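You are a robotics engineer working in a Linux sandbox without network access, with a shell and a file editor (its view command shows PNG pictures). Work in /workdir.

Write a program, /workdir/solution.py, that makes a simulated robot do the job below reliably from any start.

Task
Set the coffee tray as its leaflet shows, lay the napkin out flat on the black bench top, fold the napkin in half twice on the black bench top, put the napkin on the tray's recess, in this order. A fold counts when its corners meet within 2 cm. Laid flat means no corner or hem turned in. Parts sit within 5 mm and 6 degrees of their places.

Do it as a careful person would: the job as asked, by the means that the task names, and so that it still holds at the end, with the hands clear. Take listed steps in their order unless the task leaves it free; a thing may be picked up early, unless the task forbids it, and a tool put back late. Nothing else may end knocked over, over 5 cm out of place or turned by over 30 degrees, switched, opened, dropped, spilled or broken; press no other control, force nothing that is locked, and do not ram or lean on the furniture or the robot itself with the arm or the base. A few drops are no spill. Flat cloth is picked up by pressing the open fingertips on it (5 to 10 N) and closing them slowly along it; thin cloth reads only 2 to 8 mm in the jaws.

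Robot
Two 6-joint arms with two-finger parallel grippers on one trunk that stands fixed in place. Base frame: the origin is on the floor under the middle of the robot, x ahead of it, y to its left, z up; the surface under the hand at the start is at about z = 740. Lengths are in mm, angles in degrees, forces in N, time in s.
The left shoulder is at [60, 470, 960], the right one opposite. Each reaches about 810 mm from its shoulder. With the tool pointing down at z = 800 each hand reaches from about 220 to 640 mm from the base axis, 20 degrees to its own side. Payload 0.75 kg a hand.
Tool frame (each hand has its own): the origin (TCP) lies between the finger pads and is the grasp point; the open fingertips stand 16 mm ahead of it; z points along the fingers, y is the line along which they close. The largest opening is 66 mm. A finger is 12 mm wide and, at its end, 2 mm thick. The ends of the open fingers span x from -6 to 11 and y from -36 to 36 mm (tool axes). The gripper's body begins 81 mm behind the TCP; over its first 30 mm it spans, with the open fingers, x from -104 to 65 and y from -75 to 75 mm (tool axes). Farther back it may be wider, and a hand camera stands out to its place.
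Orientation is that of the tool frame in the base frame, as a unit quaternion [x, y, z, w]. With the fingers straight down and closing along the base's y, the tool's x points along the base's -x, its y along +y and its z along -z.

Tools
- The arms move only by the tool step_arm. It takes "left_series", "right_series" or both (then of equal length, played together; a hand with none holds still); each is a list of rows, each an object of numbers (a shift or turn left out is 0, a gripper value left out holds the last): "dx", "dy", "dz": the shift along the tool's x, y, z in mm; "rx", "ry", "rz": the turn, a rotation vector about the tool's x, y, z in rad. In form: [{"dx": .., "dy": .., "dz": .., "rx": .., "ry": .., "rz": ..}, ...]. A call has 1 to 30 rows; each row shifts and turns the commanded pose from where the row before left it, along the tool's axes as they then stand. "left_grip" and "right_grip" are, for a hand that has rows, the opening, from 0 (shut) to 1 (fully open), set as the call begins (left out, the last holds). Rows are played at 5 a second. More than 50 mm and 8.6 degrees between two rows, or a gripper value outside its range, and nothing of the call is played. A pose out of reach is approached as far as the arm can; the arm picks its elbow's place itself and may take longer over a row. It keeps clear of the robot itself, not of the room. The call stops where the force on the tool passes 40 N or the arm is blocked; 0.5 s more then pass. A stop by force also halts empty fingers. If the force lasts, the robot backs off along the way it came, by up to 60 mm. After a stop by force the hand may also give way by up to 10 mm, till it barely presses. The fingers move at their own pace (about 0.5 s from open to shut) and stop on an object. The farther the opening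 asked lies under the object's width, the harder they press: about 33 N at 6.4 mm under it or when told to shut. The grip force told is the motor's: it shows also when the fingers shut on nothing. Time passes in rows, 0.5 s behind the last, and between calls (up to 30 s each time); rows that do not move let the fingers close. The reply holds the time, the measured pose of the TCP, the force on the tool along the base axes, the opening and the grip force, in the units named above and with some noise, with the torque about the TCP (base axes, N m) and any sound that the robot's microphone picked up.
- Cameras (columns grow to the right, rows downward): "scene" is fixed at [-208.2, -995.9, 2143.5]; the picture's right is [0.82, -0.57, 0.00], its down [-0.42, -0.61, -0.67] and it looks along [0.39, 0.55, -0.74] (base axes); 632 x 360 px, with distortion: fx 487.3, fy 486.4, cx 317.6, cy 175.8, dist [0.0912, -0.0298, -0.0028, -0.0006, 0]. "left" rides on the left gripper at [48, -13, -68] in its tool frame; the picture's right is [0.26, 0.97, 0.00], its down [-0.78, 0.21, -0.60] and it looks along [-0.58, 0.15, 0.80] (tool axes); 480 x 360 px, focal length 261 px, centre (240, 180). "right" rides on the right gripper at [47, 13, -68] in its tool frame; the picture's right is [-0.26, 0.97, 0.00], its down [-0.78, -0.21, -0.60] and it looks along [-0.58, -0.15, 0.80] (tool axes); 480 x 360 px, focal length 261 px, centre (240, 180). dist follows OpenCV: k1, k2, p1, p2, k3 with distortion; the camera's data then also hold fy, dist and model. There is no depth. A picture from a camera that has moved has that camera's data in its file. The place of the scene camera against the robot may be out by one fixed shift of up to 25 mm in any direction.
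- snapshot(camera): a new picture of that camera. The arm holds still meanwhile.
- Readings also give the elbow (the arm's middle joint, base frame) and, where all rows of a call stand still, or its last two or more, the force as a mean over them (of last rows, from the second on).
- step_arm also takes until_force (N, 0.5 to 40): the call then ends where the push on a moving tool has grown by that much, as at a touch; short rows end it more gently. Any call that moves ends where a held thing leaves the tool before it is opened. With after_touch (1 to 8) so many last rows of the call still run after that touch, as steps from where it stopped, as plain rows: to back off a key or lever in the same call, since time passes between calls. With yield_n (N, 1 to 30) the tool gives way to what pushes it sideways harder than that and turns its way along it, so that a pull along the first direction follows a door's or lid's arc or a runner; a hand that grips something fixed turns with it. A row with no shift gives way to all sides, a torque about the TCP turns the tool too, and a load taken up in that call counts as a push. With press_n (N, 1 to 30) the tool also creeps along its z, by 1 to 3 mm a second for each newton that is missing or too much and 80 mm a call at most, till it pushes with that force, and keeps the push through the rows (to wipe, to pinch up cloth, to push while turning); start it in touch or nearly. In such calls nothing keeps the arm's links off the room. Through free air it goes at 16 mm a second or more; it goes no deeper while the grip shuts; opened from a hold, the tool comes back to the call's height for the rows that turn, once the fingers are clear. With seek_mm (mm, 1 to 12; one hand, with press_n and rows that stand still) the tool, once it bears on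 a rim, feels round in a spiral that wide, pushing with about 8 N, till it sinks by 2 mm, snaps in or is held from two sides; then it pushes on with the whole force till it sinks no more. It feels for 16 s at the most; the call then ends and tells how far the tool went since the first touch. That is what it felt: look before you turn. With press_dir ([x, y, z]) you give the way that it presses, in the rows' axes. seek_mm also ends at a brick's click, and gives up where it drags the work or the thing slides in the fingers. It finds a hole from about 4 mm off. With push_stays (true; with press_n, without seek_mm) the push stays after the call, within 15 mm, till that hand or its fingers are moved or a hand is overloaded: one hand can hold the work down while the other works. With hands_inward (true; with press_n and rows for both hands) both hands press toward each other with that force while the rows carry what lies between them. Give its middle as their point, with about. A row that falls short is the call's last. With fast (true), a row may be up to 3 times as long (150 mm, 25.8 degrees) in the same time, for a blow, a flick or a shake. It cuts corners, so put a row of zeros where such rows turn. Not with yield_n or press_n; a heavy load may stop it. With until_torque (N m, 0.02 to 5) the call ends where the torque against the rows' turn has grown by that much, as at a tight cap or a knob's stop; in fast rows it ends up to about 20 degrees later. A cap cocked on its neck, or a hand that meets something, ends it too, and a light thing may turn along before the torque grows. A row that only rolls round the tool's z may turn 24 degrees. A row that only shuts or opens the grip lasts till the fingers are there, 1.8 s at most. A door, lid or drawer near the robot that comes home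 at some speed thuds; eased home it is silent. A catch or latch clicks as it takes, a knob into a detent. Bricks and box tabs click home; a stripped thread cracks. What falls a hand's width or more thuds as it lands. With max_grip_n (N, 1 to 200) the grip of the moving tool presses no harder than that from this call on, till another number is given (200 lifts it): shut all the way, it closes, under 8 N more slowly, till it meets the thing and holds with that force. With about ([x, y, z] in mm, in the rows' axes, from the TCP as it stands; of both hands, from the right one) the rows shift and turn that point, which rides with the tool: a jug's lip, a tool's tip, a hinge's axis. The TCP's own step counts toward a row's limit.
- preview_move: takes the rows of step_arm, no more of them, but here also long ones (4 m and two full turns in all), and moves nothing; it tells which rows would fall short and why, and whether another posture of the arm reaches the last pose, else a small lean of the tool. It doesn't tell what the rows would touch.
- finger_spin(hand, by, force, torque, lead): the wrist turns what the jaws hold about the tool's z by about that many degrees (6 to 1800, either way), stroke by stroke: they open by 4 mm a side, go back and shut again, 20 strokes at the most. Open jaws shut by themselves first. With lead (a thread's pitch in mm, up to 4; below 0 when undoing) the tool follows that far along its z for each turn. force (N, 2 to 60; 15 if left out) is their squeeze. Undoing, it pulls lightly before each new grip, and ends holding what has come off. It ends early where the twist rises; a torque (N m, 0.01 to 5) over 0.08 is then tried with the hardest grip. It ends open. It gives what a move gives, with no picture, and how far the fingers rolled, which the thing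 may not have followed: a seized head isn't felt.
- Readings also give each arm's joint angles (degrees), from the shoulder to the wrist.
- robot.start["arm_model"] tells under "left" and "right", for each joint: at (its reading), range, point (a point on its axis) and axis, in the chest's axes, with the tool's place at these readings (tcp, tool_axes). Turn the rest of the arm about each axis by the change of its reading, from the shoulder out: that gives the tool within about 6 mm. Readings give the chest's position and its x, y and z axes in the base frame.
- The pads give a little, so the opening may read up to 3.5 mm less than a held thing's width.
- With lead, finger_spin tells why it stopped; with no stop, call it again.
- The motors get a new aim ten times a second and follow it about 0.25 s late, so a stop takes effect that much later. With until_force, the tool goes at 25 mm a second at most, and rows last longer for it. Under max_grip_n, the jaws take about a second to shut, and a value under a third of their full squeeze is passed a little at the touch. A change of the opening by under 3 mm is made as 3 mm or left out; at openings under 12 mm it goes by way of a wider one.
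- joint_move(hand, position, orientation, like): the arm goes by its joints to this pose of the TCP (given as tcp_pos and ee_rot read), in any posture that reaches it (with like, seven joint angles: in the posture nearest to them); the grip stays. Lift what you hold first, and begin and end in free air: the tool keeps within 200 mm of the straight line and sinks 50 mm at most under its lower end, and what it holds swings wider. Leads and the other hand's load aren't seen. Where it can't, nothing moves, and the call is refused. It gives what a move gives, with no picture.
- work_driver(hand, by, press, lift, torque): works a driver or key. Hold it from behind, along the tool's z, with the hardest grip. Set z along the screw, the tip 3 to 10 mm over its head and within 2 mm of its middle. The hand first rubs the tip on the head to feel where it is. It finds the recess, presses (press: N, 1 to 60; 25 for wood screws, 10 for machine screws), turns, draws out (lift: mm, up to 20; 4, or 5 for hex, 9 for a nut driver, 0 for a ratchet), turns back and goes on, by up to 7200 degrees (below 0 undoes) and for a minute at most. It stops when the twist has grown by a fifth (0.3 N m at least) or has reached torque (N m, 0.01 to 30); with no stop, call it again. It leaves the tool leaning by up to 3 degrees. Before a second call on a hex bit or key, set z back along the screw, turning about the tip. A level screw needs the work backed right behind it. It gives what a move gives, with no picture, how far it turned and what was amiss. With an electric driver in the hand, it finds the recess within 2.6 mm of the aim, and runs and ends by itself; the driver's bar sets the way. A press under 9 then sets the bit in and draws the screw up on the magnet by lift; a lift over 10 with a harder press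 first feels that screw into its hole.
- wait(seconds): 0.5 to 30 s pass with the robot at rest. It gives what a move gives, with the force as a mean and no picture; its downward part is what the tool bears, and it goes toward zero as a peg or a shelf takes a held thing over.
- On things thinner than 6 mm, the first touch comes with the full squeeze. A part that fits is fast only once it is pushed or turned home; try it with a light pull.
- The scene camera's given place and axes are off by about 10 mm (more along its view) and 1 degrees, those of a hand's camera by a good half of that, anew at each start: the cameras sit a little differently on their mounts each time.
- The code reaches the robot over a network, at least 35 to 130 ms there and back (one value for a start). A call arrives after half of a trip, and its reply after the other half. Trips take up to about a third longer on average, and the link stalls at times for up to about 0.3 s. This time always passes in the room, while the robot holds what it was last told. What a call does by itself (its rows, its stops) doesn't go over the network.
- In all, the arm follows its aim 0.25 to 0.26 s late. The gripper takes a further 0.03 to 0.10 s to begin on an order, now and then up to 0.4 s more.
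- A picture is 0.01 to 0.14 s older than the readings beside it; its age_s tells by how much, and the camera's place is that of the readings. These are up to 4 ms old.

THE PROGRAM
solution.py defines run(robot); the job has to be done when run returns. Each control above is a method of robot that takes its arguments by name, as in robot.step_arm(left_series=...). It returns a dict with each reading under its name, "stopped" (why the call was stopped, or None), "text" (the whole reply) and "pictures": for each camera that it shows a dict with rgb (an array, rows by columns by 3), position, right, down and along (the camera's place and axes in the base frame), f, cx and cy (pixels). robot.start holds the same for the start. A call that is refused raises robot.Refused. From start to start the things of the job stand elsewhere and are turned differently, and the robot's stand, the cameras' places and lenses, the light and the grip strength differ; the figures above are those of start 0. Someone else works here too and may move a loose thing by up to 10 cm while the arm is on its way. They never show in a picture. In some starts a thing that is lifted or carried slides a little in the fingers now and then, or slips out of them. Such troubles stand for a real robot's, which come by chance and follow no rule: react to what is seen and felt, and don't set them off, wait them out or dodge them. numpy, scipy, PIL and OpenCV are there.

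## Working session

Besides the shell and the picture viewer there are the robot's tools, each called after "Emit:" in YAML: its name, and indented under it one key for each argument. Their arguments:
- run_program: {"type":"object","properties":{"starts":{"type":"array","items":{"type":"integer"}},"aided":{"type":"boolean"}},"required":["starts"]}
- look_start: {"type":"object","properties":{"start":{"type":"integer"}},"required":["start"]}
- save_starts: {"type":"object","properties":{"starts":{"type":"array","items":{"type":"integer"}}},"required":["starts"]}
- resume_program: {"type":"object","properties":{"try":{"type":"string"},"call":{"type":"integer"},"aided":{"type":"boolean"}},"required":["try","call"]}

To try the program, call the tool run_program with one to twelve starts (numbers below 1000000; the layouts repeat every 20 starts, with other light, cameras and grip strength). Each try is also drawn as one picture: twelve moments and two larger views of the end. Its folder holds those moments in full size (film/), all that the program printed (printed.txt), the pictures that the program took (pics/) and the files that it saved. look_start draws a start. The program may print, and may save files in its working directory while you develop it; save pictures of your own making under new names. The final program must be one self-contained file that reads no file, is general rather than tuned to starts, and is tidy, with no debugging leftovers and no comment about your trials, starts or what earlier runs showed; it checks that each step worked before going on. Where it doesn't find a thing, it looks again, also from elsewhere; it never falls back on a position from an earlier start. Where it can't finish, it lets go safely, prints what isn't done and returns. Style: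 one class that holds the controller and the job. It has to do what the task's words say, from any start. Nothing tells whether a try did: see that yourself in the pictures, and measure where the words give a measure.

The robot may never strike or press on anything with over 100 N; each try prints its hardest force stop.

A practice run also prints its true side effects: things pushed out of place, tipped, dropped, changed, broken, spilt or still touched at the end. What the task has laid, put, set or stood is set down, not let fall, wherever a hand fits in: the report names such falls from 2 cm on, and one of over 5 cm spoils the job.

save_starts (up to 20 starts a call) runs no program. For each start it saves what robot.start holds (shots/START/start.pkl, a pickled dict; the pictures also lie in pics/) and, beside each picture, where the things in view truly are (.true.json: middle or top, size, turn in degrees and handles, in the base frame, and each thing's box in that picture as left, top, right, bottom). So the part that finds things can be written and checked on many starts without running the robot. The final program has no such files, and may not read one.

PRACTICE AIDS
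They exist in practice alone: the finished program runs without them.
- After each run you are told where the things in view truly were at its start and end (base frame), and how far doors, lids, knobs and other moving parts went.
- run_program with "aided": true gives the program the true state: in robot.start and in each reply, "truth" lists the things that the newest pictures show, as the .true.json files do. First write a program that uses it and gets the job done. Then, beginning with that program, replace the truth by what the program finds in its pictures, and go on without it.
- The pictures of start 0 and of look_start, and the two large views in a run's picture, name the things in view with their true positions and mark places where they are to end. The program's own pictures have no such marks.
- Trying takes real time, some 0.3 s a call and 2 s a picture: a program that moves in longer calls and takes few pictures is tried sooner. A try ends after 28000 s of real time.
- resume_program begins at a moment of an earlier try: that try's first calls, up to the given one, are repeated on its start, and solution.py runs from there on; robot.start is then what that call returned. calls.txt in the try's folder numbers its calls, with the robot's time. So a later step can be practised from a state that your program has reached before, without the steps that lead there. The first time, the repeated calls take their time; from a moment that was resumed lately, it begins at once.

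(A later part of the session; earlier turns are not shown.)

```bash
cd /workdir; cat src/00_head.py src/40_room.py src/42_parts_see.py; cat src/80_dev.py; cat exp/m1.py exp/common.py
```

```text
"""Sets the coffee tray, then spreads the napkin, folds it twice and lays it in the tray's recess.

Lengths are in mm and angles in degrees.  Poses are (position, rotation matrix) in the base frame.
The tray doubles as a calibration target: every picture of it refines a model of each arm's errors.
"""
import itertools
from types import SimpleNamespace as Record

import cv2
import numpy as np
from scipy import ndimage
from scipy.spatial.transform import Rotation

UP = np.array([0.0, 0.0, 1.0])
SIDE = {"left": -1, "right": 1}
OTHER = {"left": "right", "right": "left"}
MISREADINGS = ValueError, IndexError, TypeError  # what comes of a picture that makes no sense

# Arm: link lengths, joint limits kept a little inside the true ones, and the joints' softness.
UPPER_ARM, ELBOW_OFFSET, FOREARM, HAND = 300.0, 60.0, 300.0, 200.0
JOINT_LOW = np.array([-100.0, -60.0, 27.0, -150.0, 12.0, -168.0])
JOINT_HIGH = np.array([100.0, 70.5, 160.0, 150.0, 120.0, 168.0])
COMPLIANCE = np.array([1.0, 0.19, 0.21, 3.0, 1.2, 3.0])  # degrees per N m
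STAND_X = 256.0  # how near a low gripper's body may come to the robot's stand
FREE_FORCE = 2.0  # the upward force that friction makes a hand read on its way down

# Gripper, in the tool frame; a finger's y counts outward from half the opening.
OPENING = 66.0
GRIP = 20.0  # squeeze on the parts, N
TIP = np.array([2.5, 0.0, 16.5])
FINGER_SECTIONS = ((17.0, -2.0, 8.0, 0.0, 2.5), (-36.0, -24.0, 27.0, 4.0, 26.0), (-70.0, -22.0, 22.0, 4.0, 27.0))
BODY_BOXES = (((-23, -76, -99), (21, 76, -75)), ((15, -26, -96), (68, 26, -66)), ((-118, -23, -138), (-20, 23, -95)),
              ((-40, -32, -230), (32, 32, -95)))

# Spread of the arm errors: joint offsets, base shift, base lean, camera shift, camera turn.
ERROR_SPREAD = np.array([0.7, 0.7, 1.0, 2.5, 2.0, 2.0, 5, 5, 3, 0.35, 0.35, 5, 5, 5, 0.8, 0.8, 0.8])
ERRORS = {"left": np.arange(17), "right": np.arange(17, 34)}
TRAY_POSE = np.arange(34, 37)

# Tray, in its own frame: u points from the recess to the seats, v to the left.
BENCH_Z, RECESS_Z, PLATE_Z, RIM_Z = 740.0, 748.0, 755.0, 758.0
TRAY_HALF = np.array([172.0, 115.0])
PLATE_U, RECESS_U = 26.0, -69.0
SEATS = {"glass": (132.5, 72.8, 21.1), "dish": (132.5, 0.0, 25.6), "pumpkin": (132.5, -72.8, 23.1),
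         "pot": (61.7, 72.8, 25.4), "jug": (61.7, 0.0, 19.6), "saucer": (61.7, -72.8, 27.4)}

# The parts in the leaflet's order.
#   rim: height, then the radii of the edges seen there; bulge: half height of a rounded body; skirt: a disc's thickness
#   hue: log(R/G), log(G/B) and log brightness against the bench; patch: the radii between which that colour shows
#   grip: width, fingertips' height and pad depth of the hold; lug: reach and radius of a handle or spout
#   on: the part that carries it; foot: the height of its foot when set; yaw and period: its turn when set
PARTS = {name: Record(**{"bulge": 0.0, "skirt": 0.0, "lug": None, "on": None, "foot": RECESS_Z, "yaw": None, "period": 360.0, **spec})
         for name, spec in dict(
    glass=dict(radius=23.0, height=72.0, rim=(72.0, 21.3, 23.1), hue=(0.0, 0.0, 0.1), patch=(0, 20), grip=(45, 51, 9)),
    dish=dict(radius=24.5, height=12.0, rim=(11.5, 22.0, 24.8), hue=(0.23, 0.8, 0.4), patch=(0, 22), grip=(49, 5.5, 3)),
    candle=dict(radius=19.0, height=22.0, rim=(22.0, 19.1), hue=(0.02, 0.08, 1.1), patch=(0, 18), grip=(38, 11, 5),
                on="dish", foot=752.0),
    pumpkin=dict(radius=25.5, height=46.0, rim=(19.0, 25.0), hue=(0.55, 0.85, 0.45), patch=(6, 22), grip=(49, 13, 6),
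                 bulge=21.0, yaw=0.0, period=36.0),
    pot=dict(radius=25.0, height=38.0, rim=(38.0, 22.0, 24.8), hue=(0.42, 0.1, 0.2), patch=(22.5, 25), grip=(49, 19, 9)),
    lid=dict(radius=26.0, height=26.0, rim=(12.0, 26.0), hue=(0.15, 0.24, 0.65), patch=(0, 24), grip=(17, 16, 4),
             skirt=4.0, on="pot", foot=779.0),
    jug=dict(radius=20.5, height=52.0, rim=(52.0, 15.0, 18.3), hue=(0.02, 0.08, 1.0), patch=(15, 18), grip=(36.5, 36, 12),
             lug=(18.0, 6.0), yaw=90.0),
    saucer=dict(radius=29.0, height=16.0, rim=(16.0, 29.1), hue=(0.02, 0.08, 1.0), patch=(0, 28), grip=(57, 9, 4)),
    cup=dict(radius=26.5, height=50.0, rim=(50.0, 23.8, 26.7), hue=(-0.22, 0.14, 0.2), patch=(24, 26.5), grip=(53, 31, 9),
             lug=(35.0, 9.0), yaw=-90.0, on="saucer", foot=753.0),
).items()}

HEADINGS, TILTS = np.arange(-180.0, 180.0, 6.0), np.arange(-42.0, 52.0, 3.0)  # the holds that are tried

# The bench in the frame of the tray as first seen: where parts may stand and where the napkin has room (each as near
# right and far left corner), the wall, the two leaning leaflets (foot, end, side) and the next table's things.
PARTS_AREA = np.array([[-215.0, -312.0], [350.0, 115.0]])
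BENCH_FREE = np.array([[-205.0, 117.0], [222.0, 500.0]])
WALL_U = 378.0
LEAFLETS = ((218.0, 90.0, 1), (170.0, -308.0, -1))
CLUTTER_V, CLUTTER_Z = -335.0, 772.0

TIME_LIMIT = 3900.0  # s, after which the napkin is not begun anew
NAPKIN = 296.0  # side
FOUR_LAYERS = 3.0  # what the shut jaws read on the twice folded napkin; each layer less takes off about 0.55
EDGE = 390.0  # the bench's left edge, from the right side of its free part

    # ---------------------------------------------------------------- keeping clear

    @staticmethod
    def skin(corners, pitch):
        """Points on the faces of a six-sided piece, given by its corners in the order of `box_corners`."""
        cube = corners.reshape(2, 2, 2, 3)
        counts = [int(length(np.diff(cube, axis=k)).max() / pitch) + 2 for k in range(3)]
        shares = np.stack(np.meshgrid(*[np.linspace(0, 1, n) for n in counts], indexing="ij"), -1).reshape(-1, 3)
        shares = shares[np.any((shares == 0) | (shares == 1), 1)]
        a, b, c = (np.stack([1 - share, share], 1) for share in shares.T)
        return np.einsum("ni,nj,nk,ijkl->nl", a, b, c, cube)

    def gripper_skin(self, gap):
        """Points on the gripper's surface in the tool frame: those of the fingers, and those of the body."""
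        key = round(gap)
        if key not in self.skins:
            self.skins[key] = (np.vstack([self.skin(piece, 7.0) for piece in self.finger_pieces(key)]),
                               np.vstack([self.skin(box_corners(*box), 14.0) for box in BODY_BOXES]))
        return self.skins[key]

    def room_around(self, points, spared=(), tray=True):
        """Least distance of these points from the fixtures, the tray and all parts but the spared ones."""
        if not self.estimate[TRAY_POSE].any():
            return np.inf
        u, v, z = self.to_tray(points, self.bench).T
        room = min((WALL_U - u).min(), np.maximum(v - CLUTTER_V, z - CLUTTER_Z).min(),
                   *(np.maximum(0.89 * (foot - u) + 0.45 * (z - BENCH_Z), side * (end - v)).min() for foot, end, side in LEAFLETS))
        if tray:
            local = self.to_tray(points)
            rim = np.where(local[:, 0] > PLATE_U + 3, PLATE_Z, RIM_Z)
            room = min(room, np.maximum((np.abs(local[:, :2]) - TRAY_HALF).max(1), z - rim).min())
        for name, part in self.parts.items():
            if name not in spared:
                room = min(room, self.distance_to(self.posts(part), points))
        return room

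    def clearance(self, position, axes, gap, spared=(), over_tray=False):
        """Room around the gripper; its fingers may come near the spared parts, the bench and, if so told, the tray."""
        fingers, body = (position + points @ axes.T for points in self.gripper_skin(gap))
        return min(self.room_around(fingers, spared, not over_tray), self.room_around(body), body[:, 2].min() - BENCH_Z)

    def room_beside(self, hand, position, axes):
        """Distance of a gripper at this pose from the other gripper, its wrist included."""
        other = OTHER[hand]
        there, there_axes = self.pose(other)
        if length(position - 120 * axes[:, 2] - there + 120 * there_axes[:, 2]) > 380:
            return np.inf
        points = (position + np.vstack(self.gripper_skin(OPENING)) @ axes.T - there) @ there_axes
        boxes = [(piece.min(0), piece.max(0)) for piece in self.finger_pieces(self.gap[other])] + list(BODY_BOXES)
        return min(length(np.maximum(np.maximum(low - points, points - high), 0)).min() for low, high in boxes)

    @staticmethod
    def posts(part):
        """Upright cylinders that hold a part, each as x, y, radius and top."""
        spec = PARTS[part.name]
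        posts = [[*part.foot[:2], spec.radius, part.foot[2] + spec.height]]
        if spec.lug and part.yaw is None:
            posts[0][2] = sum(spec.lug)
        elif spec.lug:
            posts.append([*(part.foot + spec.lug[0] * direction(part.yaw))[:2], spec.lug[1], posts[0][3]])
        return np.array(posts)

    @staticmethod
    def distance_to(posts, points):
        return min(np.maximum(np.hypot(points[:, 0] - x, points[:, 1] - y) - radius, points[:, 2] - top).min()
                   for x, y, radius, top in posts)

    def part_hull(self, part):
        """Points around a part."""
        ring = direction(np.arange(0, 360, 30))
        return np.vstack([[x, y, z] + 1.04 * radius * ring for x, y, radius, top in self.posts(part)
                          for z in (part.foot[2], top)])

    # ---------------------------------------------------------------- seeing the parts

    @staticmethod
    def hues(view):
        """The picture as log(R/G), log(G/B) and log brightness, each counted from the black bench's."""
        if not hasattr(view, "hues"):
            red, green, blue = np.log(view.rgb + 8).transpose(2, 0, 1)
            hues = np.dstack([red - green, green - blue, (red + green + blue) / 3])
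            grey = hues[(view.free > 0) & (np.abs(hues[..., 0]) < 0.13) & (hues[..., 1] < 0.08) & (hues[..., 2] < 4.9)]
            view.hues = hues - (np.median(grey, 0) if len(grey) > 3000 else np.float32([0.0, -0.07, 4.3]))
        return view.hues

    @staticmethod
    def likeness(hues, hue):
        """How well colours match a part's, from 0 to 1."""
        spread = np.array([0.07 + 0.4 * abs(hue[0]), 0.1 + 0.5 * abs(hue[1]), 0.6], np.float32)
        return np.exp(-0.5 * np.sum(((hues - np.float32(hue)) / spread) ** 2, -1))

    def rim_scores(self, name, views, grid):
        """How well a part's rim and colour show in the pictures, for its foot at each point of a 1 mm grid."""
        spec = PARTS[name]
        offsets = self.level_grid((-32, -32), (33, 33), 0.0, 1.0)
        radii, angles = length(offsets), 2 * np.radians(bearing(offsets.T).T)
        ring = np.float32(sum(np.exp(-0.5 * ((radii - radius) / (0.6 + 0.1 * spec.bulge)) ** 2) for radius in spec.rim[1:]))
        patch = np.float32((radii >= spec.patch[0]) & (radii <= spec.patch[1]))
        layers = np.zeros((4,) + grid.shape[:2], np.float32)
        for view in views:
            points = grid + spec.rim[0] * UP
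            seen = self.from_above(view, view.free, points) * np.clip((480 - length(points - view.eye)) / 150, 0, 1)
            hues = self.from_above(view, self.hues(view), points)
            dx, dy = np.gradient(hues, axis=(0, 1))
            power = np.sum(dx * dx + dy * dy, 2) + 0.03 ** 2
            layers += seen * np.array([np.sum(dx * dx - dy * dy, 2) / power, np.sum(2 * dx * dy, 2) / power,
                                       self.likeness(hues, spec.hue), np.ones_like(power)])

        def mean(layer, kernel, whole):
            total, seen = (cv2.filter2D(a, -1, np.float32(k), borderType=cv2.BORDER_CONSTANT)
                           for a, k in ((layer, kernel), (layers[3], whole)))
            return total / (seen + 0.15 * whole.sum())

        edge = mean(layers[0], ring * np.cos(angles), ring) + mean(layers[1], ring * np.sin(angles), ring)
        colour = mean(layers[2], patch, patch)
        return edge, 0.3 + 0.15 * colour if name == "glass" else colour

    @staticmethod
    def rim_points(spec, pose, radius, eye, count=60):
        """Points of a part's rim, or of a rounded part's outline, as seen from `eye`; `pose` is foot and lean."""
        axes, ring = spin([pose[3], pose[4], 0.0]), direction(np.arange(count) * 360.0 / count)
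        middle = pose[:3] + spec.rim[0] * axes[:, 2]
        rise = np.zeros((count, 1))
        if spec.bulge:
            sight = (eye - middle) @ axes / [radius, radius, spec.bulge]
            level = ring @ sight[:, None]
            rise = np.arcsin(np.minimum(1 / np.hypot(level, sight[2]), 1)) - np.arctan2(level, sight[2])
        drop = spec.skirt * (ring @ ((eye - middle) @ axes)[:, None] > radius)
        return middle + (radius * np.cos(rise) * ring + (spec.bulge * np.sin(rise) - drop) * UP) @ axes.T

    def rim_strength(self, view, spec, pose, offsets, count=60):
        """Strength of the rim's edges around a part at radial offsets, and where they are in sight."""
        strength, seen = 0.0, True
        for radius in spec.rim[1:]:
            inner, outer = (self.project(view, self.rim_points(spec, pose, radius + k, view.eye, count)) for k in (0, 1))
            lines = inner[:, None] + offsets[:, None] * (outer - inner)[:, None]
            slope = length(np.gradient(sample(self.hues(view), lines), offsets, axis=1))
            strength, seen = strength + np.sqrt(slope), seen & (sample(view.free, lines) > 0.99)
        return strength / len(spec.rim[1:]), seen

    def fit_rim(self, guess, views, doubt, reach=3.0, heading=0.0):
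        """A part with its foot and lean fitted to the rim in the pictures.

        `doubt` tells how far these may be from the guess, along and across `heading`.
        """
        spec, start = PARTS[guess.name], np.r_[guess.foot, guess.lean]
        frame = np.eye(5)
        frame[:2, :2] = frame[3:, 3:] = turn("z", heading)[:2, :2]
        plain = np.ones(60, bool)
        if guess.name == "jug" and guess.yaw is not None:
            plain = np.abs(wrap(np.arange(60) * 6.0 - guess.yaw)) > 45
        pose, radius = start.copy(), np.mean(spec.rim[1:])
        for reach in np.maximum(reach * np.array([1, 1, 0.6, 0.35, 0]), 1.3 + 0.06 * spec.bulge):
            rows, misses, shown = [], [], 0
            for view in views:
                offsets = np.arange(-reach - 0.5, reach + 0.6, 0.25)
                strength, seen = self.rim_strength(view, spec, pose, offsets)
                miss, found = self.peaks(strength, offsets, seen & plain[:, None], 0.2)
                pixels, outer = (self.project(view, self.rim_points(spec, pose, radius + k, view.eye)) for k in (0, 1))
                normals = (np.roll(pixels, 1, 0) - np.roll(pixels, -1, 0))[:, ::-1] * [-1, 1]
                moved = [self.project(view, self.rim_points(spec, pose + 0.01 * e, radius, view.eye)) for e in np.eye(5)]
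                slopes = np.sum((np.array(moved) - pixels) * normals, 2) / (0.01 * np.sum((outer - pixels) * normals, 1))
                rows.append(slopes.T[found])
                misses.append(miss[found])
                shown += seen[plain, len(offsets) // 2].sum()
            step, _, left = self.robust_fit(np.vstack(rows), np.concatenate(misses), max(0.6, reach / 3),
                                            frame / np.square(doubt) @ frame.T, start - pose)
            pose += step
        share = np.sum(np.abs(left) < 0.45 + 0.04 * spec.bulge) / max(shown, 20)
        return Record(name=guess.name, foot=pose[:3], lean=pose[3:], yaw=guess.yaw, share=share, shown=shown)

    def find_yaw(self, part, views):
        """Bearing of the jug's spout, the cup's handle or a lobe of the pumpkin; None if it does not show."""
        spec, pose, axes = PARTS[part.name], np.r_[part.foot, part.lean], spin([*part.lean, 0.0])
        angles = np.arange(360.0)
        score, weight = np.zeros(360), np.full(360, 1e-3)

        def ring(view, radius, height, aside=0.0):
            points = radius * direction(angles) + aside * direction(angles + 90) + height * UP
            pixels = self.project(view, part.foot + points @ axes.T)
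            return sample(self.hues(view), pixels), sample(view.free, pixels)

        for view in views:
            if part.name == "jug":
                offsets = np.arange(-2, 9, 0.25)
                strength, seen = self.rim_strength(view, spec, pose, offsets, 360)
                for aside in range(-44, 45, 2):
                    out = int(round(4 * (2 + 5.5 * max(0, 1 - abs(aside) / 42) ** 1.5)))
                    score += np.roll((strength[:, out] - strength[:, 8]) * seen[:, out], -aside)
                    weight += np.roll(seen[:, out], -aside)
            elif part.name == "cup":
                for radius, height in ((31, 43), (35, 43), (39, 40), (41, 34)):
                    rings = [ring(view, radius, height, aside) for aside in (-7, -2, 0, 2, 7)]
                    seen = np.prod([free for _, free in rings], 0)
                    score += seen * sum(k * hues[:, 0] for k, (hues, _) in zip((1.5, -1, -1, -1, 1.5), rings))
                    weight += seen
            else:
                offsets = np.arange(-3.5, 3.6, 0.25)
                strength, seen = self.rim_strength(view, spec, pose, offsets, 360)
                miss, found = self.peaks(strength, offsets, seen, 0.2)
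                scallops = found * (miss - ndimage.median_filter(miss, 37, mode="wrap"))
                score += np.clip(scallops, -1, 1) @ np.cos(10 * np.radians(angles[:, None] - angles))
                weight += found.sum()
        score = ndimage.gaussian_filter1d(score / (weight + 0.1 * weight.max()), 2, mode="wrap")
        part.yaw_score = score.max() #DEV
        return wrap(float(score.argmax())) if score.max() > {"jug": 0.025, "cup": 0.12, "pumpkin": 0.0}[part.name] else None

    @staticmethod
    def upright(name, foot, yaw=None):
        return Record(name=name, foot=foot, lean=np.zeros(2), yaw=yaw)

    def measure(self, guess, views, reach=3.0):
        """An upright part near the guess with its place and turn as the pictures show them; None if it is not there."""
        foot = guess.foot
        grid = self.level_grid(foot[:2] - 40 - reach, foot[:2] + 41 + reach, foot[2], 1.0)
        ring, colour = self.rim_scores(guess.name, views, grid)
        best = np.unravel_index(np.where(length(grid - foot) < reach, ring + colour, 0).argmax(), ring.shape)
        part = self.fit_rim(self.upright(guess.name, grid[best], guess.yaw), views, [3, 3, 0.1, 0.1, 0.1])
        if PARTS[part.name].yaw is not None:
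            part.yaw = self.find_yaw(part, views)
        self.log("measure", part.name, len(views), "%.2f+%.2f" % (ring[best], colour[best]), "share %.2f/%d" % (part.share, part.shown), (part.foot - foot)[:2], part.yaw) #DEV
        clear = part.share > (0.2 if part.name == "glass" and reach > 10 else 0.25) and part.share * part.shown > min(10 * len(views), 30)
        unmistakable = reach > 5 and ring[best] > 0.45 and part.share > 0.55
        return part if clear and (unmistakable or ring[best] > 0.2 and colour[best] > 0.25) else None

    def find_parts(self, views):
        """Takes the places of all parts that are not yet set from these pictures."""
        self.parts = {name: self.parts[name] for name in self.done}
        grid = self.on_tray(self.level_grid(*PARTS_AREA, BENCH_Z, 1.0), self.bench)
        local = self.to_tray(grid)
        beyond = (np.abs(local[..., :2]) - TRAY_HALF).max(-1)
        grid[beyond < 0, 2] = np.where(local[beyond < 0, 0] > PLATE_U, PLATE_Z, RECESS_Z)
        likely = np.where(grid[..., 2] == PLATE_Z, 0.7, 1.0) * ((beyond > 12) | (beyond < 0))
        for names in (set(PARTS) - {"glass"}, {"glass"}):
            scores = {name: sum(self.rim_scores(name, views, grid)) for name in names - set(self.parts)}
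            while scores:
                for part in self.parts.values():
                    likely *= length((grid - part.foot)[..., :2]) > PARTS[part.name].radius + 16
                name = max(scores, key=lambda name: (scores[name] * likely).max())
                score, found = scores.pop(name) * likely, []
                while len(found) < 5 and not (any(found) and name != "glass"):
                    foot = grid[np.unravel_index(score.argmax(), score.shape)]
                    found.append(self.measure(self.upright(name, foot), views))
                    score *= length(grid - foot) > 10
                if any(found):
                    self.parts[name] = max(filter(None, found), key=lambda part: part.share ** 2 * part.shown)
            views = [Record(**{**vars(view), "free": self.tray_free(view)}) for view in views]

    def survey_parts(self, aside=0.0):
        """Looks over the bench and the tray for the parts, and from other sides too while one is missing."""
        self.use("right")
        views = []
        for aside in aside + np.array([0.0, 35.0, -35.0]):
            for u, v in ((-40, -30), (-130, -215), (0, -215), (130, -210), (240, -160)):
                place = self.on_tray([u, v, RIM_Z], self.bench)
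                views.append(self.look_down("right", place, 290, bearing(place - self.shoulder("right")) + aside))
            self.calibrate(views[-5], drift=1.0) or self.calibrate(views[-5], search=True)
            self.find_parts(views)
            if len(self.parts) == len(PARTS):
                break
        self.check_parts() #DEV
    def log(self, *a): #DEV
        print("%6.1f #%d" % (self.reply.get("time_s", 0), getattr(self.robot, "n", 0)), *a, file=open("log.txt", "a")) #DEV
    def peek(self, tag, camera="scene"): #DEV
        r = self.robot.snapshot(camera=camera) #DEV
        cv2.imwrite("peek_%03d_%s.png" % (self.robot.n, tag), np.asarray(r["pictures"][camera]["rgb"])[..., ::-1]) #DEV
        for t in r.get("truth") or []: #DEV
            if t["name"] == "napkin": self.log("TRUTH", tag, np.array(t["own_corners"]).astype(int).tolist(), t["lies_open"], t["top_z"]) #DEV
    def mark(self, tag, **extra): #DEV
        save(self, self.robot, tag, **extra) #DEV
    def draw(self, tag, outline, corners=(), marks=()): #DEV
        im, grid = self.picture #DEV
        im = np.where(im[..., 1:2] > 0, self.mosaic[..., ::-1] * 1.3, 0).clip(0, 255).astype(np.uint8).copy() #DEV
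        px = lambda p: tuple(int(round(v)) for v in (self.to_tray(p) - self.to_tray(grid[0, 0]))[1::-1]) #DEV
        for p, s in zip(outline.points[::3], outline.sighted[::3]) if outline else (): cv2.circle(im, px(p), 0, (0, 255, 0) if s else (255, 0, 255)) #DEV
        for k in corners: #DEV
            cv2.line(im, px(k.tip), px(k.tip + 22 * k.inward), (255, 255, 0)) #DEV
            cv2.putText(im, "%d %d/%d" % (k.angle, *k.runs), px(k.tip), 0, 0.45, (255, 255, 255)) #DEV
        for p in marks: cv2.circle(im, px(p), 3, (255, 0, 0), -1) #DEV
        cv2.imwrite("map_%03d_%s.png" % (self.robot.n, tag), im) #DEV
    def truth(self, name="napkin"): #DEV
        return next((t for t in self.reply.get("truth") or [] if name in t["name"]), None) #DEV
    def tell(self, tag, origin=(0, 0, 0)): #DEV
        t = self.truth() #DEV
        if t: self.log("TRUTH", tag, (np.array(t["own_corners"]) - origin).astype(int).tolist(), t["lies_open"], t["top_z"]) #DEV
    def true_part(self, name): #DEV
        LONG = dict(glass='small water glass', dish='brass candle dish', pumpkin='mini pumpkin', pot='red sugar pot', jug='little cream jug', saucer='little saucer', cup='green coffee cup', lid='wooden sugar lid', candle='night light candle') #DEV
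        t, tray = self.truth(LONG[name]), self.truth("oak coffee tray") #DEV
        if tray: self.true_tray = tray #DEV
        if not t or not hasattr(self, "true_tray"): return None #DEV
        yaw = t["yaw"] + {"jug": 180, "pumpkin": 90}.get(name, 0) #DEV
        c = np.array([*t["centre"][:2], t["foot_top_z"][0]]) - (8.5 * direction(yaw) if name == "cup" else 0) #DEV
        ty = wrap(self.true_tray["yaw"], 90) #DEV
        return self.on_tray(self.to_tray(c, [*self.true_tray["centre"][:2], ty])), yaw - ty + self.estimate[36], t["tilt"] #DEV
    def miss_of(self, part): #DEV
        t = self.true_part(part.name) #DEV
        return t and "%s y%s t%d" % ((t[0] - part.foot).round(1), "" if part.yaw is None else round(wrap(t[1] - part.yaw, PARTS[part.name].period)), t[2]) #DEV
    def check_parts(self): #DEV
        for n, p in self.parts.items(): #DEV
            t = self.true_part(n) #DEV
            if t and (length(t[0] - p.foot) > 4.5 or t[2] > 3): self.log("!! OFF", n, self.miss_of(p)) #DEV
    def corner_gaps(self): #DEV
        t = self.truth() #DEV
        if t: C = np.array(t["own_corners"]); return sorted(round(length(C[k] - C[k - 1])) for k in range(4)) + [round(length(C[k] - C[k + 2])) for k in (0, 1)] #DEV
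    def draw_air(self, view, grid, rows, columns): #DEV
        im = self.from_above(view, view.rgb, grid)[..., ::-1].clip(0, 255).astype(np.uint8).copy(); m = np.zeros(im.shape[:2], np.uint8); m[rows, columns] = 1 #DEV
        cv2.drawContours(im, cv2.findContours(m, cv2.RETR_EXTERNAL, cv2.CHAIN_APPROX_NONE)[0], -1, (0, 255, 0)); cv2.imwrite("air_%03d_low.png" % self.robot.n, im) #DEV
exec(open('/workdir/exp/common.py').read())
class Budget(Exception): pass
LIMIT=[540]
_lift=CoffeeTrayJob.lift_napkin
def lift(J,o,*a):
    J.check_parts()
    if J.robot.n>LIMIT[0]: raise Budget()
    return _lift(J,o,*a)
CoffeeTrayJob.lift_napkin=lift
def run(robot):
    import traceback,os,json
    key='%.0f %.0f %.0f'%tuple(np.round(robot.start['pictures']['scene']['position']))
    if os.environ.get('DRY') or key in json.load(open('/workdir/dev/cal.json')):
        J,x=begin(robot); J.log('TY',x.ty); LIMIT[0]=560; CoffeeTrayJob.look_over_tray=lambda *a:None
    else:
        J=CoffeeTrayJob(Rec(robot)); LIMIT[0]=800
    J.next_corner=None
    if os.environ.get('DRY')and os.environ.get('AIR'):
        CoffeeTrayJob.smooth_out=lambda J,o,b:(o,False); low=CoffeeTrayJob.lowest_corner
        CoffeeTrayJob.lowest_corner=lambda J:(low(J),J.tip('left')+[20,10,-350])[1]
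    elif os.environ.get('DRY'):
        _ft=CoffeeTrayJob.folded_to
        CoffeeTrayJob.folded_to=lambda J,o,s,*a:(_ft(J,o,s),True)[1]; CoffeeTrayJob.smooth_out=lambda J,o,b:(o,True)
    if os.environ.get('LATE'):
        _oh=CoffeeTrayJob.overhang; CoffeeTrayJob.overhang=lambda J,o,*a:(_oh(J,o,*a),o)[1]
        _ge=CoffeeTrayJob.grip_end; CoffeeTrayJob.grip_end=lambda J,*a:(_ge(J,*a)[0],3.0)
    try:
        if not J.done:
            J.locate_tray()
            for h in SIDE: J.calibrate_arm(h); J.park(h)
            J.mark('cal'); J.set_tray(); J.mark('set'); J.log('SET')
        J.do_napkin(); J.log('RESULT done',J.corner_gaps())
    except Budget: J.log('RESULT budget')
    except Exception: J.log('RESULT',traceback.format_exc()[-900:])
    J.leave(); J.log('END')
class X:
    def __init__(s,J,robot): s.J=J; s.robot=robot; s.ty=round((J.estimate[35]+72)/100)*100-72
    def W(s,p):
        "truth -> calibrated world"
        return s.J.on_tray(np.array(p,float)-[460,s.ty,0])
    def tc(s): return s.W(s.J.truth()['own_corners'])
    def uv(s,tag):
        J=s.J; o=J.on_bench(0,0); t=J.truth(); J.log(tag,(s.tc()-o).round().astype(int).tolist(),t['lies_open'],t['top_z']-740,'tips',[(J.tip(h)-o).round().astype(int).tolist() for h in('right','left')],[J.gap[h] for h in('right','left')])
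def begin(robot):
    "calibrated job with virtual parts"
    import os,json
    robot=Rec(robot)
    if os.environ.get('DRY'):
        J,_=restore(CoffeeTrayJob,robot,*os.environ['DRY'].split())
        return J,X(J,robot)
    key=lambda s:'%.0f %.0f %.0f'%tuple(np.round(s['pictures']['scene']['position']))
    known=json.load(open('/workdir/dev/cal.json'))
    if key(robot.start) in known:
        J,_=restore(CoffeeTrayJob,robot,known[key(robot.start)],'cal'); J.note(robot.start); J.command=dict(J.reading); J.adrift=set(SIDE); J.heading={}
        J.park('right')
    else:
        J=CoffeeTrayJob(robot); J.locate_tray()
        for h in SIDE: J.calibrate_arm(h); J.park(h)
        J.done=list(PARTS); J.parts={n:J.place_of(n) for n in PARTS}; J.mark('cal')
    return J,X(J,robot)
def variant():
    import os
    L=open('/workdir/dev/queue.txt').read().split('\n')
    if not os.environ.get('DRY'): open('/workdir/dev/queue.txt','w').write('\n'.join(L[1:]))
    return L[0].split()
def spread4(x,tag):
    C=x.tc(); x.uv(tag); x.J.log(tag,'SPREAD',round(max(length(a-b) for a in C for b in C)))
def resumed(robot,cands):
    "restore the checkpoint whose readings match robot.start"
    import os,pickle
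    robot=Rec(robot)
    if os.environ.get('DRY'): return restore(CoffeeTrayJob,robot,*os.environ['DRY'].split())[0]
    def off(c):
        st=pickle.load(open('/workdir/runs/%s/ck_%s.pkl'%c,'rb'))[0]
        return sum(length(st['reading'][h][0]-robot.start[h+'_tcp_pos']) for h in SIDE)
    c=min(cands,key=off); print(c,round(off(c),1))
    return restore(CoffeeTrayJob,robot,*c)[0]
```

```bash
cd /workdir; cat src/70_fold.py
```

```text
    # ---------------------------------------------------------------- folding

    def middle_line(self, outline):
        """The places at which the right and the left hand pinch the line midway between the near and the far hem."""
        frame = self.frame_of(outline)
        deep, across = frame.axes @ (outline.points - frame.middle).T
        near, far = (np.polyfit(across[on], deep[on], 1) for side in (-1, 1)
                     for on in [(side * deep > 0.3 * frame.size[0]) & (np.abs(across) < 120)])
        middle = (near + far) / 2 if frame.size[0] > NAPKIN - 25 else far - [0, NAPKIN / 2 - 2]
        ends = across[np.abs(deep - np.polyval(middle, across) - 5) < 15]
        return np.array([frame.middle + [np.polyval(middle, end), end] @ frame.axes for end in (ends.min() + 30, ends.max() - 30)])

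    def present(self, outline):
        """Shifts and turns the flat napkin until the right hand reaches its middle line; gives the holds then, or None.

        Where the bench lies far to the left, that takes the near half hanging over the bench's edge.
        """
        roomy = self.pinch_pose("right", self.on_bench(152, 50), 90) is not None
        for attempt in range(5 if roomy else 9):
            frame, holds = self.frame_of(outline), self.middle_line(outline)
            line, middle = bearing(holds[1] - holds[0]), holds.mean(0)
            if outline.share * NAPKIN ** 2 < 0.85 * frame.size.prod() or frame.size[1] < NAPKIN - 20 or roomy and outline.share < 0.93:
                return None
            pose = self.pinch_pose("right", holds[0], line)
            if pose and abs(wrap(pose[0] - line, 180)) < 7 + 3 * attempt:
                return holds
            veer = wrap(self.bench[2] + 90 - 3 * roomy - line)
            shift = self.on_bench(152, 168) - middle if roomy else self.on_bench(20, 41) - middle - turn("z", veer) @ (holds[0] - middle)
            self.log("present", shift.round(), round(veer), "%.2f" % outline.share, self.bench_place(holds).round().tolist()) #DEV
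            if roomy:
                if length(shift) < 1.5 * abs(veer):
                    shift, veer = 1.5 * abs(veer) * direction(45), 0.6 * veer
                moved = self.shift_napkin(outline, shift, veer)
            else:
                shift *= min(1, 70 / length(shift))
                point = middle - (self.bench_place(middle + shift)[0] - 25) * frame.axes[0] + UP
                moved = self.steer("left", point, [(point + shift, veer)])
            if not moved:
                return None
            outline = self.survey_napkin()
        return None

    def fold_by_middle(self, outline):
        """Folds the napkin in half: lifted by its middle line, its halves hang side by side and are laid down together.

        On the way down the hems first brush along the bench, which turns their corners out.
        """
        holds = self.present(outline)
        if holds is None:
            return False
        line, spacing = bearing(holds[1] - holds[0]), length(holds[1] - holds[0]) + 3
        holds = dict(zip(("right", "left"), holds))
        self.use("right")
        self.log("MIDLINE", (np.array(list(holds.values())) - self.on_bench(0, 0))[:, :2].round().tolist()); self.mark("mid%d" % self.robot.n) #DEV
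        if not (all(self.press_on(hand, point, line, 47, 8, either_way=False) for hand, point in holds.items()) and self.gather(SIDE)):
            self.ease_off([hand for hand in SIDE if self.tip(hand)[2] < BENCH_Z + 20], 47)
            return False
        self.tell("held", self.on_bench(0, 0)) #DEV
        (u, v), run = np.clip(self.home(), (0, 42), (40, 50)), min(260, self.farthest(0) - 10)
        stroke = ((1, 165), (0.95, 146), (0.55, 106), (0.1, 15), (0, 8))
        ways = {hand: [(point + 110 * UP, line), (point + 170 * UP, line),
                       *[(self.on_bench(u + share * run, v + spacing * (hand == "left"), z), 90) for share, z in stroke]]
                for hand, point in holds.items()}
        self.carry({hand: way[:3] for hand, way in ways.items()}, rest=2)
        self.tell("hang", self.on_bench(0, 0)); self.log("tips", *[(self.tip(h) - self.on_bench(0, 0)).round() for h in holds], *self.gap.values()) #DEV
        self.carry({hand: way[3:] for hand, way in ways.items()}, rest=2)
        self.tell("down", self.on_bench(0, 0)); self.log("tips", *[(self.tip(h) - self.on_bench(0, 0)).round() for h in holds], *self.gap.values()) #DEV
        held = all(map(self.holds_cloth, SIDE))
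        if max(self.tip(hand)[2] for hand in SIDE) < BENCH_Z + 45:
            for hand in SIDE:
                self.let_go(hand)
        return held

    def folded_to(self, outline, size, leeway=0.0):
        """Whether an outline is a clean rectangle of this size."""
        frame = self.frame_of(outline)
        missing = length(frame.corners - frame.tips)
        self.log("SHAPE", frame.size.round(), missing.round(), "fill %.3f" % (outline.share * NAPKIN ** 2 / frame.size.prod()), "turn", round(bearing(frame.axes[0])), "true", self.corner_gaps()) #DEV
        return bool(np.all(np.abs(frame.size - size - 2.5) < 10 + leeway) and missing.max() < 21 + leeway)

    # ---------------------------------------------------------------- holding the napkin by its left end

    def overhang(self, outline, out, quarters=0):
        """Brings the napkin, turned by so many quarters, to stand `out` over the bench's left edge; gives its outline then, or None."""
        for attempt in range(4):
            frame = self.frame_of(outline)
            size, twist = np.roll(frame.size, quarters), 90 * quarters + self.bench[2] - bearing(frame.axes[0])
            u, v = self.bench_place(frame.middle)
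            goal = self.on_bench(np.clip(u, size[0] / 2 + 20, size[0] / 2 + 45), EDGE + out - size[1] / 2)
            self.log("END", round(u), round(v + size[1] / 2), frame.size.round(), round(bearing(frame.axes[0]), 1)) #DEV
            if np.all(np.abs(goal - frame.middle)[:2] < [20, 6 + attempt]) and abs(twist) < 7:
                return outline
            lead = (size[1] / 2 - 50 - out) * direction(90 + self.bench[2])
            point = frame.middle + turn("z", -twist) @ lead
            if not self.steer("left", point + 3 * UP, [(goal + lead, twist)]):
                return None
            outline, quarters = self.folded_outline(goal, size.max()), 0
            if length(self.frame_of(outline).size - size) > 25:
                return None
        return None

    def lead_tips(self, marks, way, step=18.0, **options):
        """Leads the left hand's fingertips through marks, with the jaws closing across the bearing `way`.

        A mark is a point and the angle by which the fingers lean toward the tray, or as near to that as reach allows.
        """
        path, start = [], self.pose("left")
        for tip, lean in marks:
            leans = sorted(np.arange(-40.0, 90.0, 2.0), key=lambda angle: abs(angle - lean))
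            poses = [(tip - axes @ TIP, axes) for angle in leans for axes in [self.end_axes(way, angle)]]
            goal = next((pose for pose in poses if self.reaches("left", *pose, 4)), poses[0])
            path += self.straight("left", start, goal, step)
            start = goal
        return self.convey({"left": path}, **options) and start

    @staticmethod
    def end_axes(way, lean):
        return turn("z", way) @ turn("x", -lean) @ tool_axes(0)

    def far_corner(self, outline, side):
        """The far corner, on the left (1) or the right (-1), that the folded napkin's outermost hems make."""
        frame = self.frame_of(outline)
        (deep, across), half = frame.axes * [[1], [side]] @ (outline.points - frame.middle).T, frame.size / 2
        far = np.percentile(np.append(deep[(across > half[1] - 45) & (deep > half[0] - 25)], half[0] - 25), 85)
        end = np.percentile(np.append(across[(deep > half[0] - 55) & (across > half[1] - 25)], half[1] - 25), 70)
        return frame.middle + [far, side * end] @ frame.axes

    def grip_end(self, place, way, depth=np.inf):
        """Shuts the left hand's jaws on both faces of the overhanging end, at most `depth` deep; gives where, and the thickness."""
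        axes, left = self.end_axes(way, 76), direction(way + 90)
        hold = at_height(place - min(self.bench_place(place)[1] - EDGE - 5, depth) * left, BENCH_Z + 2)
        if length(self.tip("left") - hold) > 45:
            self.swing_to("left", hold + 75 * left + 85 * UP, axes, gap=56)
            self.lead_tips([(hold + 50 * left, 76), (hold + 6 * left, 76)], way, rest=2)
        else:
            self.set_gap("left", 56)
            self.lead_tips([(hold + 2 * left, 76)], way, step=6, rest=2)
        self.settle("left", hold - axes @ TIP, axes, TIP, within=(1.5, 2.0, 1.5), tries=3)
        hold, gaps = self.tip("left"), []
        for _ in range(1 if np.isinf(depth) else 3):
            self.set_gap("left", 0, max_grip_n=200)
            gaps.append(self.gap["left"])
        self.log("end hold", gaps, self.bench_place(hold).round(1), self.bench_place(place).round(1)); self.tell("end", self.on_bench(0, 0)) #DEV
        return hold, np.mean(gaps)

    def leave_end(self, way):
        """Opens the left hand and takes it off the overhanging end."""
        aside = self.tip("left") + 55 * direction(way + 90)
        self.set_gap("left", 56)
        self.lead_tips([(aside, 76), (aside + 90 * UP, 76)], way)

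    def set_end_down(self, tip, lean, way):
        """Brings the held end to its place, lets it go and draws the fingers away; tells whether it was still held."""
        pose = self.lead_tips([(tip, lean)], way, step=10, rest=2)
        if pose:
            self.settle("left", *pose, TIP, within=(1.2, 1.5, 1.5), tries=4)
        held = self.holds_cloth("left")
        self.log("end down", self.gap["left"], (self.tip("left") - tip).round(1)); self.tell("down", self.on_bench(0, 0)) #DEV
        self.set_gap("left", 24)
        position, axes = self.pose("left")
        self.line_to("left", position - 50 * axes[:, 2], step=10)
        return held

    def fold_from_left(self, outline):
        """Folds the strip in half: its overhanging left end is turned over onto the right one, far corner on far corner."""
        (away, left), corner = self.frame_of(outline).axes, self.far_corner(outline, 1)
        way = bearing(away)
        hold, thickness = self.grip_end(corner - 35 * away, way)
        if not 1.0 < thickness < 6:
            self.leave_end(way)
            return False
        goal = at_height(self.far_corner(outline, -1) + (hold - corner) @ away * away + ((corner - hold) @ left + 10) * left, BENCH_Z)
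        self.log("FOLD2", self.bench_place(goal).round()) #DEV
        arc = ((0.94, 50, 70), (0.74, 110, 50), (0.5, 120, 25), (0.27, 105, 0), (0.09, 65, -20), (0.01, 35, -30))
        self.lead_tips([(at_height(goal + share * (hold - goal), BENCH_Z + z), lean) for share, z, lean in arc], way, rest=1)
        return self.set_end_down(goal + 12 * UP, -30, way)

    def fold_twice(self, outline, leeway):
        """Folds the flat napkin twice; gives its outline then, or None where a fold has gone amiss."""
        if not self.fold_by_middle(outline):
            return None
        self.put_down()
        self.mark("f1_%d" % self.robot.n) #DEV
        outline, self.next_corner = self.folded_outline(self.on_bench(105, 170), NAPKIN), 2
        outline = self.folded_to(outline, (NAPKIN / 2, NAPKIN), leeway + 3) and self.overhang(outline, 26)
        if not (outline and self.fold_from_left(outline)):
            return None
        self.mark("f2_%d" % self.robot.n) #DEV
        self.next_corner = 1
        return self.folded_outline(outline.middle - NAPKIN / 4 * self.frame_of(outline).axes[1], NAPKIN / 2)

    # ---------------------------------------------------------------- the napkin's way to the tray

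    def take_corners(self, outline, leeway):
        """Takes the folded napkin near its overhanging loose corners, if all four are felt at the very tip; gives the hold, or None."""
        away, corner = self.frame_of(outline).axes[0], self.far_corner(outline, 1)
        way = bearing(away)
        at_tip = self.grip_end(corner - (10 + leeway) * away, way, 16 + leeway)[1]
        if at_tip > FOUR_LAYERS - 0.6:
            hold, thickness = self.grip_end(corner - 30 * away, way)
            self.log("LAYERS %.2f %.2f" % (at_tip, thickness), "true", self.corner_gaps()) #DEV
            if FOUR_LAYERS - 0.55 < thickness < 8:
                return hold
        self.log("LAYERS short %.2f" % at_tip, "true", self.corner_gaps()) #DEV
        self.leave_end(way)
        return None

    def lift_to_recess(self, outline, hold):
        """Lays the folded napkin, which is held by its left hems, as far into the recess as it hangs straight."""
        frame = self.frame_of(outline)
        deep, across = frame.axes @ (hold - frame.middle)
        way, hang = self.estimate[TRAY_POSE][2], across + frame.size[1] / 2
        left, axes = direction(way + 90), self.end_axes(way, 58)
        stroke = hang * np.array([z * UP - back * left for back, z in
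                                  ((0.86, 1.15), (0.84, 0.98), (0.68, 0.85), (0.42, 0.62), (0.2, 0.36), (0.06, 0.2))])
        for short in np.arange(0.0, 130.0, 5.0):
            goal = self.on_tray([RECESS_U - 4 + deep, across + short, RECESS_Z])
            if self.reaches("left", goal + stroke[0] - axes @ TIP, axes, 4):
                break
        self.lead_tips([(hold + 60 * UP - 25 * left, 50), (hold + 120 * UP - 70 * left, 15), (hold + 170 * UP - 140 * left, 0),
                        (goal + stroke[0] + 20 * UP + 70 * left, 0), (goal + stroke[0], 0)], way, step=22, rest=4)
        self.log("over", short, self.gap["left"], self.bench_place(self.tip("left")).round()); self.tell("over", self.on_bench(0, 0)) #DEV
        self.lead_tips(list(zip(goal + stroke[1:], (0, 0, 15, 30, 40))), way, step=12, rest=1)
        self.tell("laying", self.on_bench(0, 0)) #DEV
        self.set_end_down(goal + (13 if short < 25 else 20) * UP, 45, way)

    def put_in_recess(self, outline, leeway):
        """Brings the folded napkin to the middle of the recess; tells whether it lies there, still folded."""
        middle, quarters = self.on_tray([RECESS_U, 0.0, RECESS_Z]), 1
        for attempt in range(8):
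            frame = self.frame_of(outline)
            off, twist = self.to_tray(frame.middle)[:2] - [RECESS_U, 0.0], self.estimate[TRAY_POSE][2] - bearing(frame.axes[0])
            self.log("OFF", off.round(), round(twist)) #DEV
            arched = frame.size[0] < NAPKIN / 2 - 8 - 5 * attempt
            if np.all(np.abs(off) < [11 + attempt, 18 + attempt]) and abs(twist) < 7 + attempt and not arched:
                return self.folded_to(outline, NAPKIN / 2 - 4, leeway + 12)
            if off[1] > TRAY_HALF[1] + 60:
                outline = self.folded_to(outline, NAPKIN / 2, leeway + 2) and self.overhang(outline, 30, quarters)
                quarters, self.next_corner = 0, 2
                self.mark("out%d" % self.robot.n) #DEV
                hold = self.take_corners(outline, leeway) if outline else None
                if hold is None:
                    return False
                self.lift_to_recess(outline, hold)
            elif arched and off[1] < 45:
                near = at_height(frame.middle + np.array([20 - frame.size[0] / 2, 25]) @ frame.axes, RECESS_Z + 3)
                self.drag(near, -np.clip(off[0] + 88 - frame.size[0] / 2, 10, 45) * frame.axes[0], hand="right")
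            else:
                lead = np.clip(off[1] - 45, 0, 55) * frame.axes[1]
                self.steer("right", at_height(frame.middle - lead, RECESS_Z + 5), [(middle - turn("z", twist) @ lead, twist)])
            outline = self.folded_outline(middle + 20 * direction(90), NAPKIN / 2, "right")
        return False

    def do_napkin(self):
        """Lays the napkin flat, folds it and puts it on the tray, beginning anew where a step goes amiss."""
        for _ in range(30):
            self.done = [step for step in self.done if step in PARTS]
            try:
                outline = self.lay_flat()
                self.done.append("flat")
                self.mark("flat%d" % self.robot.n) #DEV
                leeway = np.interp(self.lateness(), (0.4, 0.8, 0.95), (0, 4, 12))
                outline = self.fold_twice(outline, leeway)
                if outline:
                    self.done.append("folded")
                    self.look_over_tray(1.6)
                    if self.put_in_recess(outline, leeway):
                        self.done.append("placed")
                        return
            except (self.robot.Refused, *MISREADINGS) as mishap:
                self.log("MISHAP", __import__("traceback").format_exc()[-700:]) #DEV
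                print("Beginning the napkin anew:", mishap)
        raise self.Trouble("the napkin's folds did not come out")

    # ---------------------------------------------------------------- the whole job

    def leave(self):
        """Sets down whatever the hands still hold, and takes them clear."""
        for hand in SIDE:
            if 15 < self.gap[hand] < OPENING - 4 and self.reply[hand + "_gripper_force"] > 5:
                self.line_to(hand, at_height(self.pose(hand)[0], BENCH_Z + 15), step=6, until_force=12)
                self.release(hand, OPENING)
        if self.estimate[TRAY_POSE].any():
            self.put_down()
        self.park("left")

    def work(self):
        """Does the job, and prints how it stands."""
        try:
            self.locate_tray()
            for hand in SIDE:
                self.calibrate_arm(hand)
                self.park(hand)
            self.set_tray()
            self.do_napkin()
        except (self.Trouble, self.robot.Refused, *MISREADINGS) as trouble:
            print("Stopped:", trouble)
        self.leave()
        steps = {**{name: "setting the " + name for name in PARTS}, "flat": "laying the napkin flat",
                 "folded": "folding the napkin", "placed": "putting the napkin on the recess"}
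        undone = [words for step, words in steps.items() if step not in self.done]
        print("Not done: %s." % ", ".join(undone) if undone else "The tray is set, and the folded napkin lies on its recess.")
```

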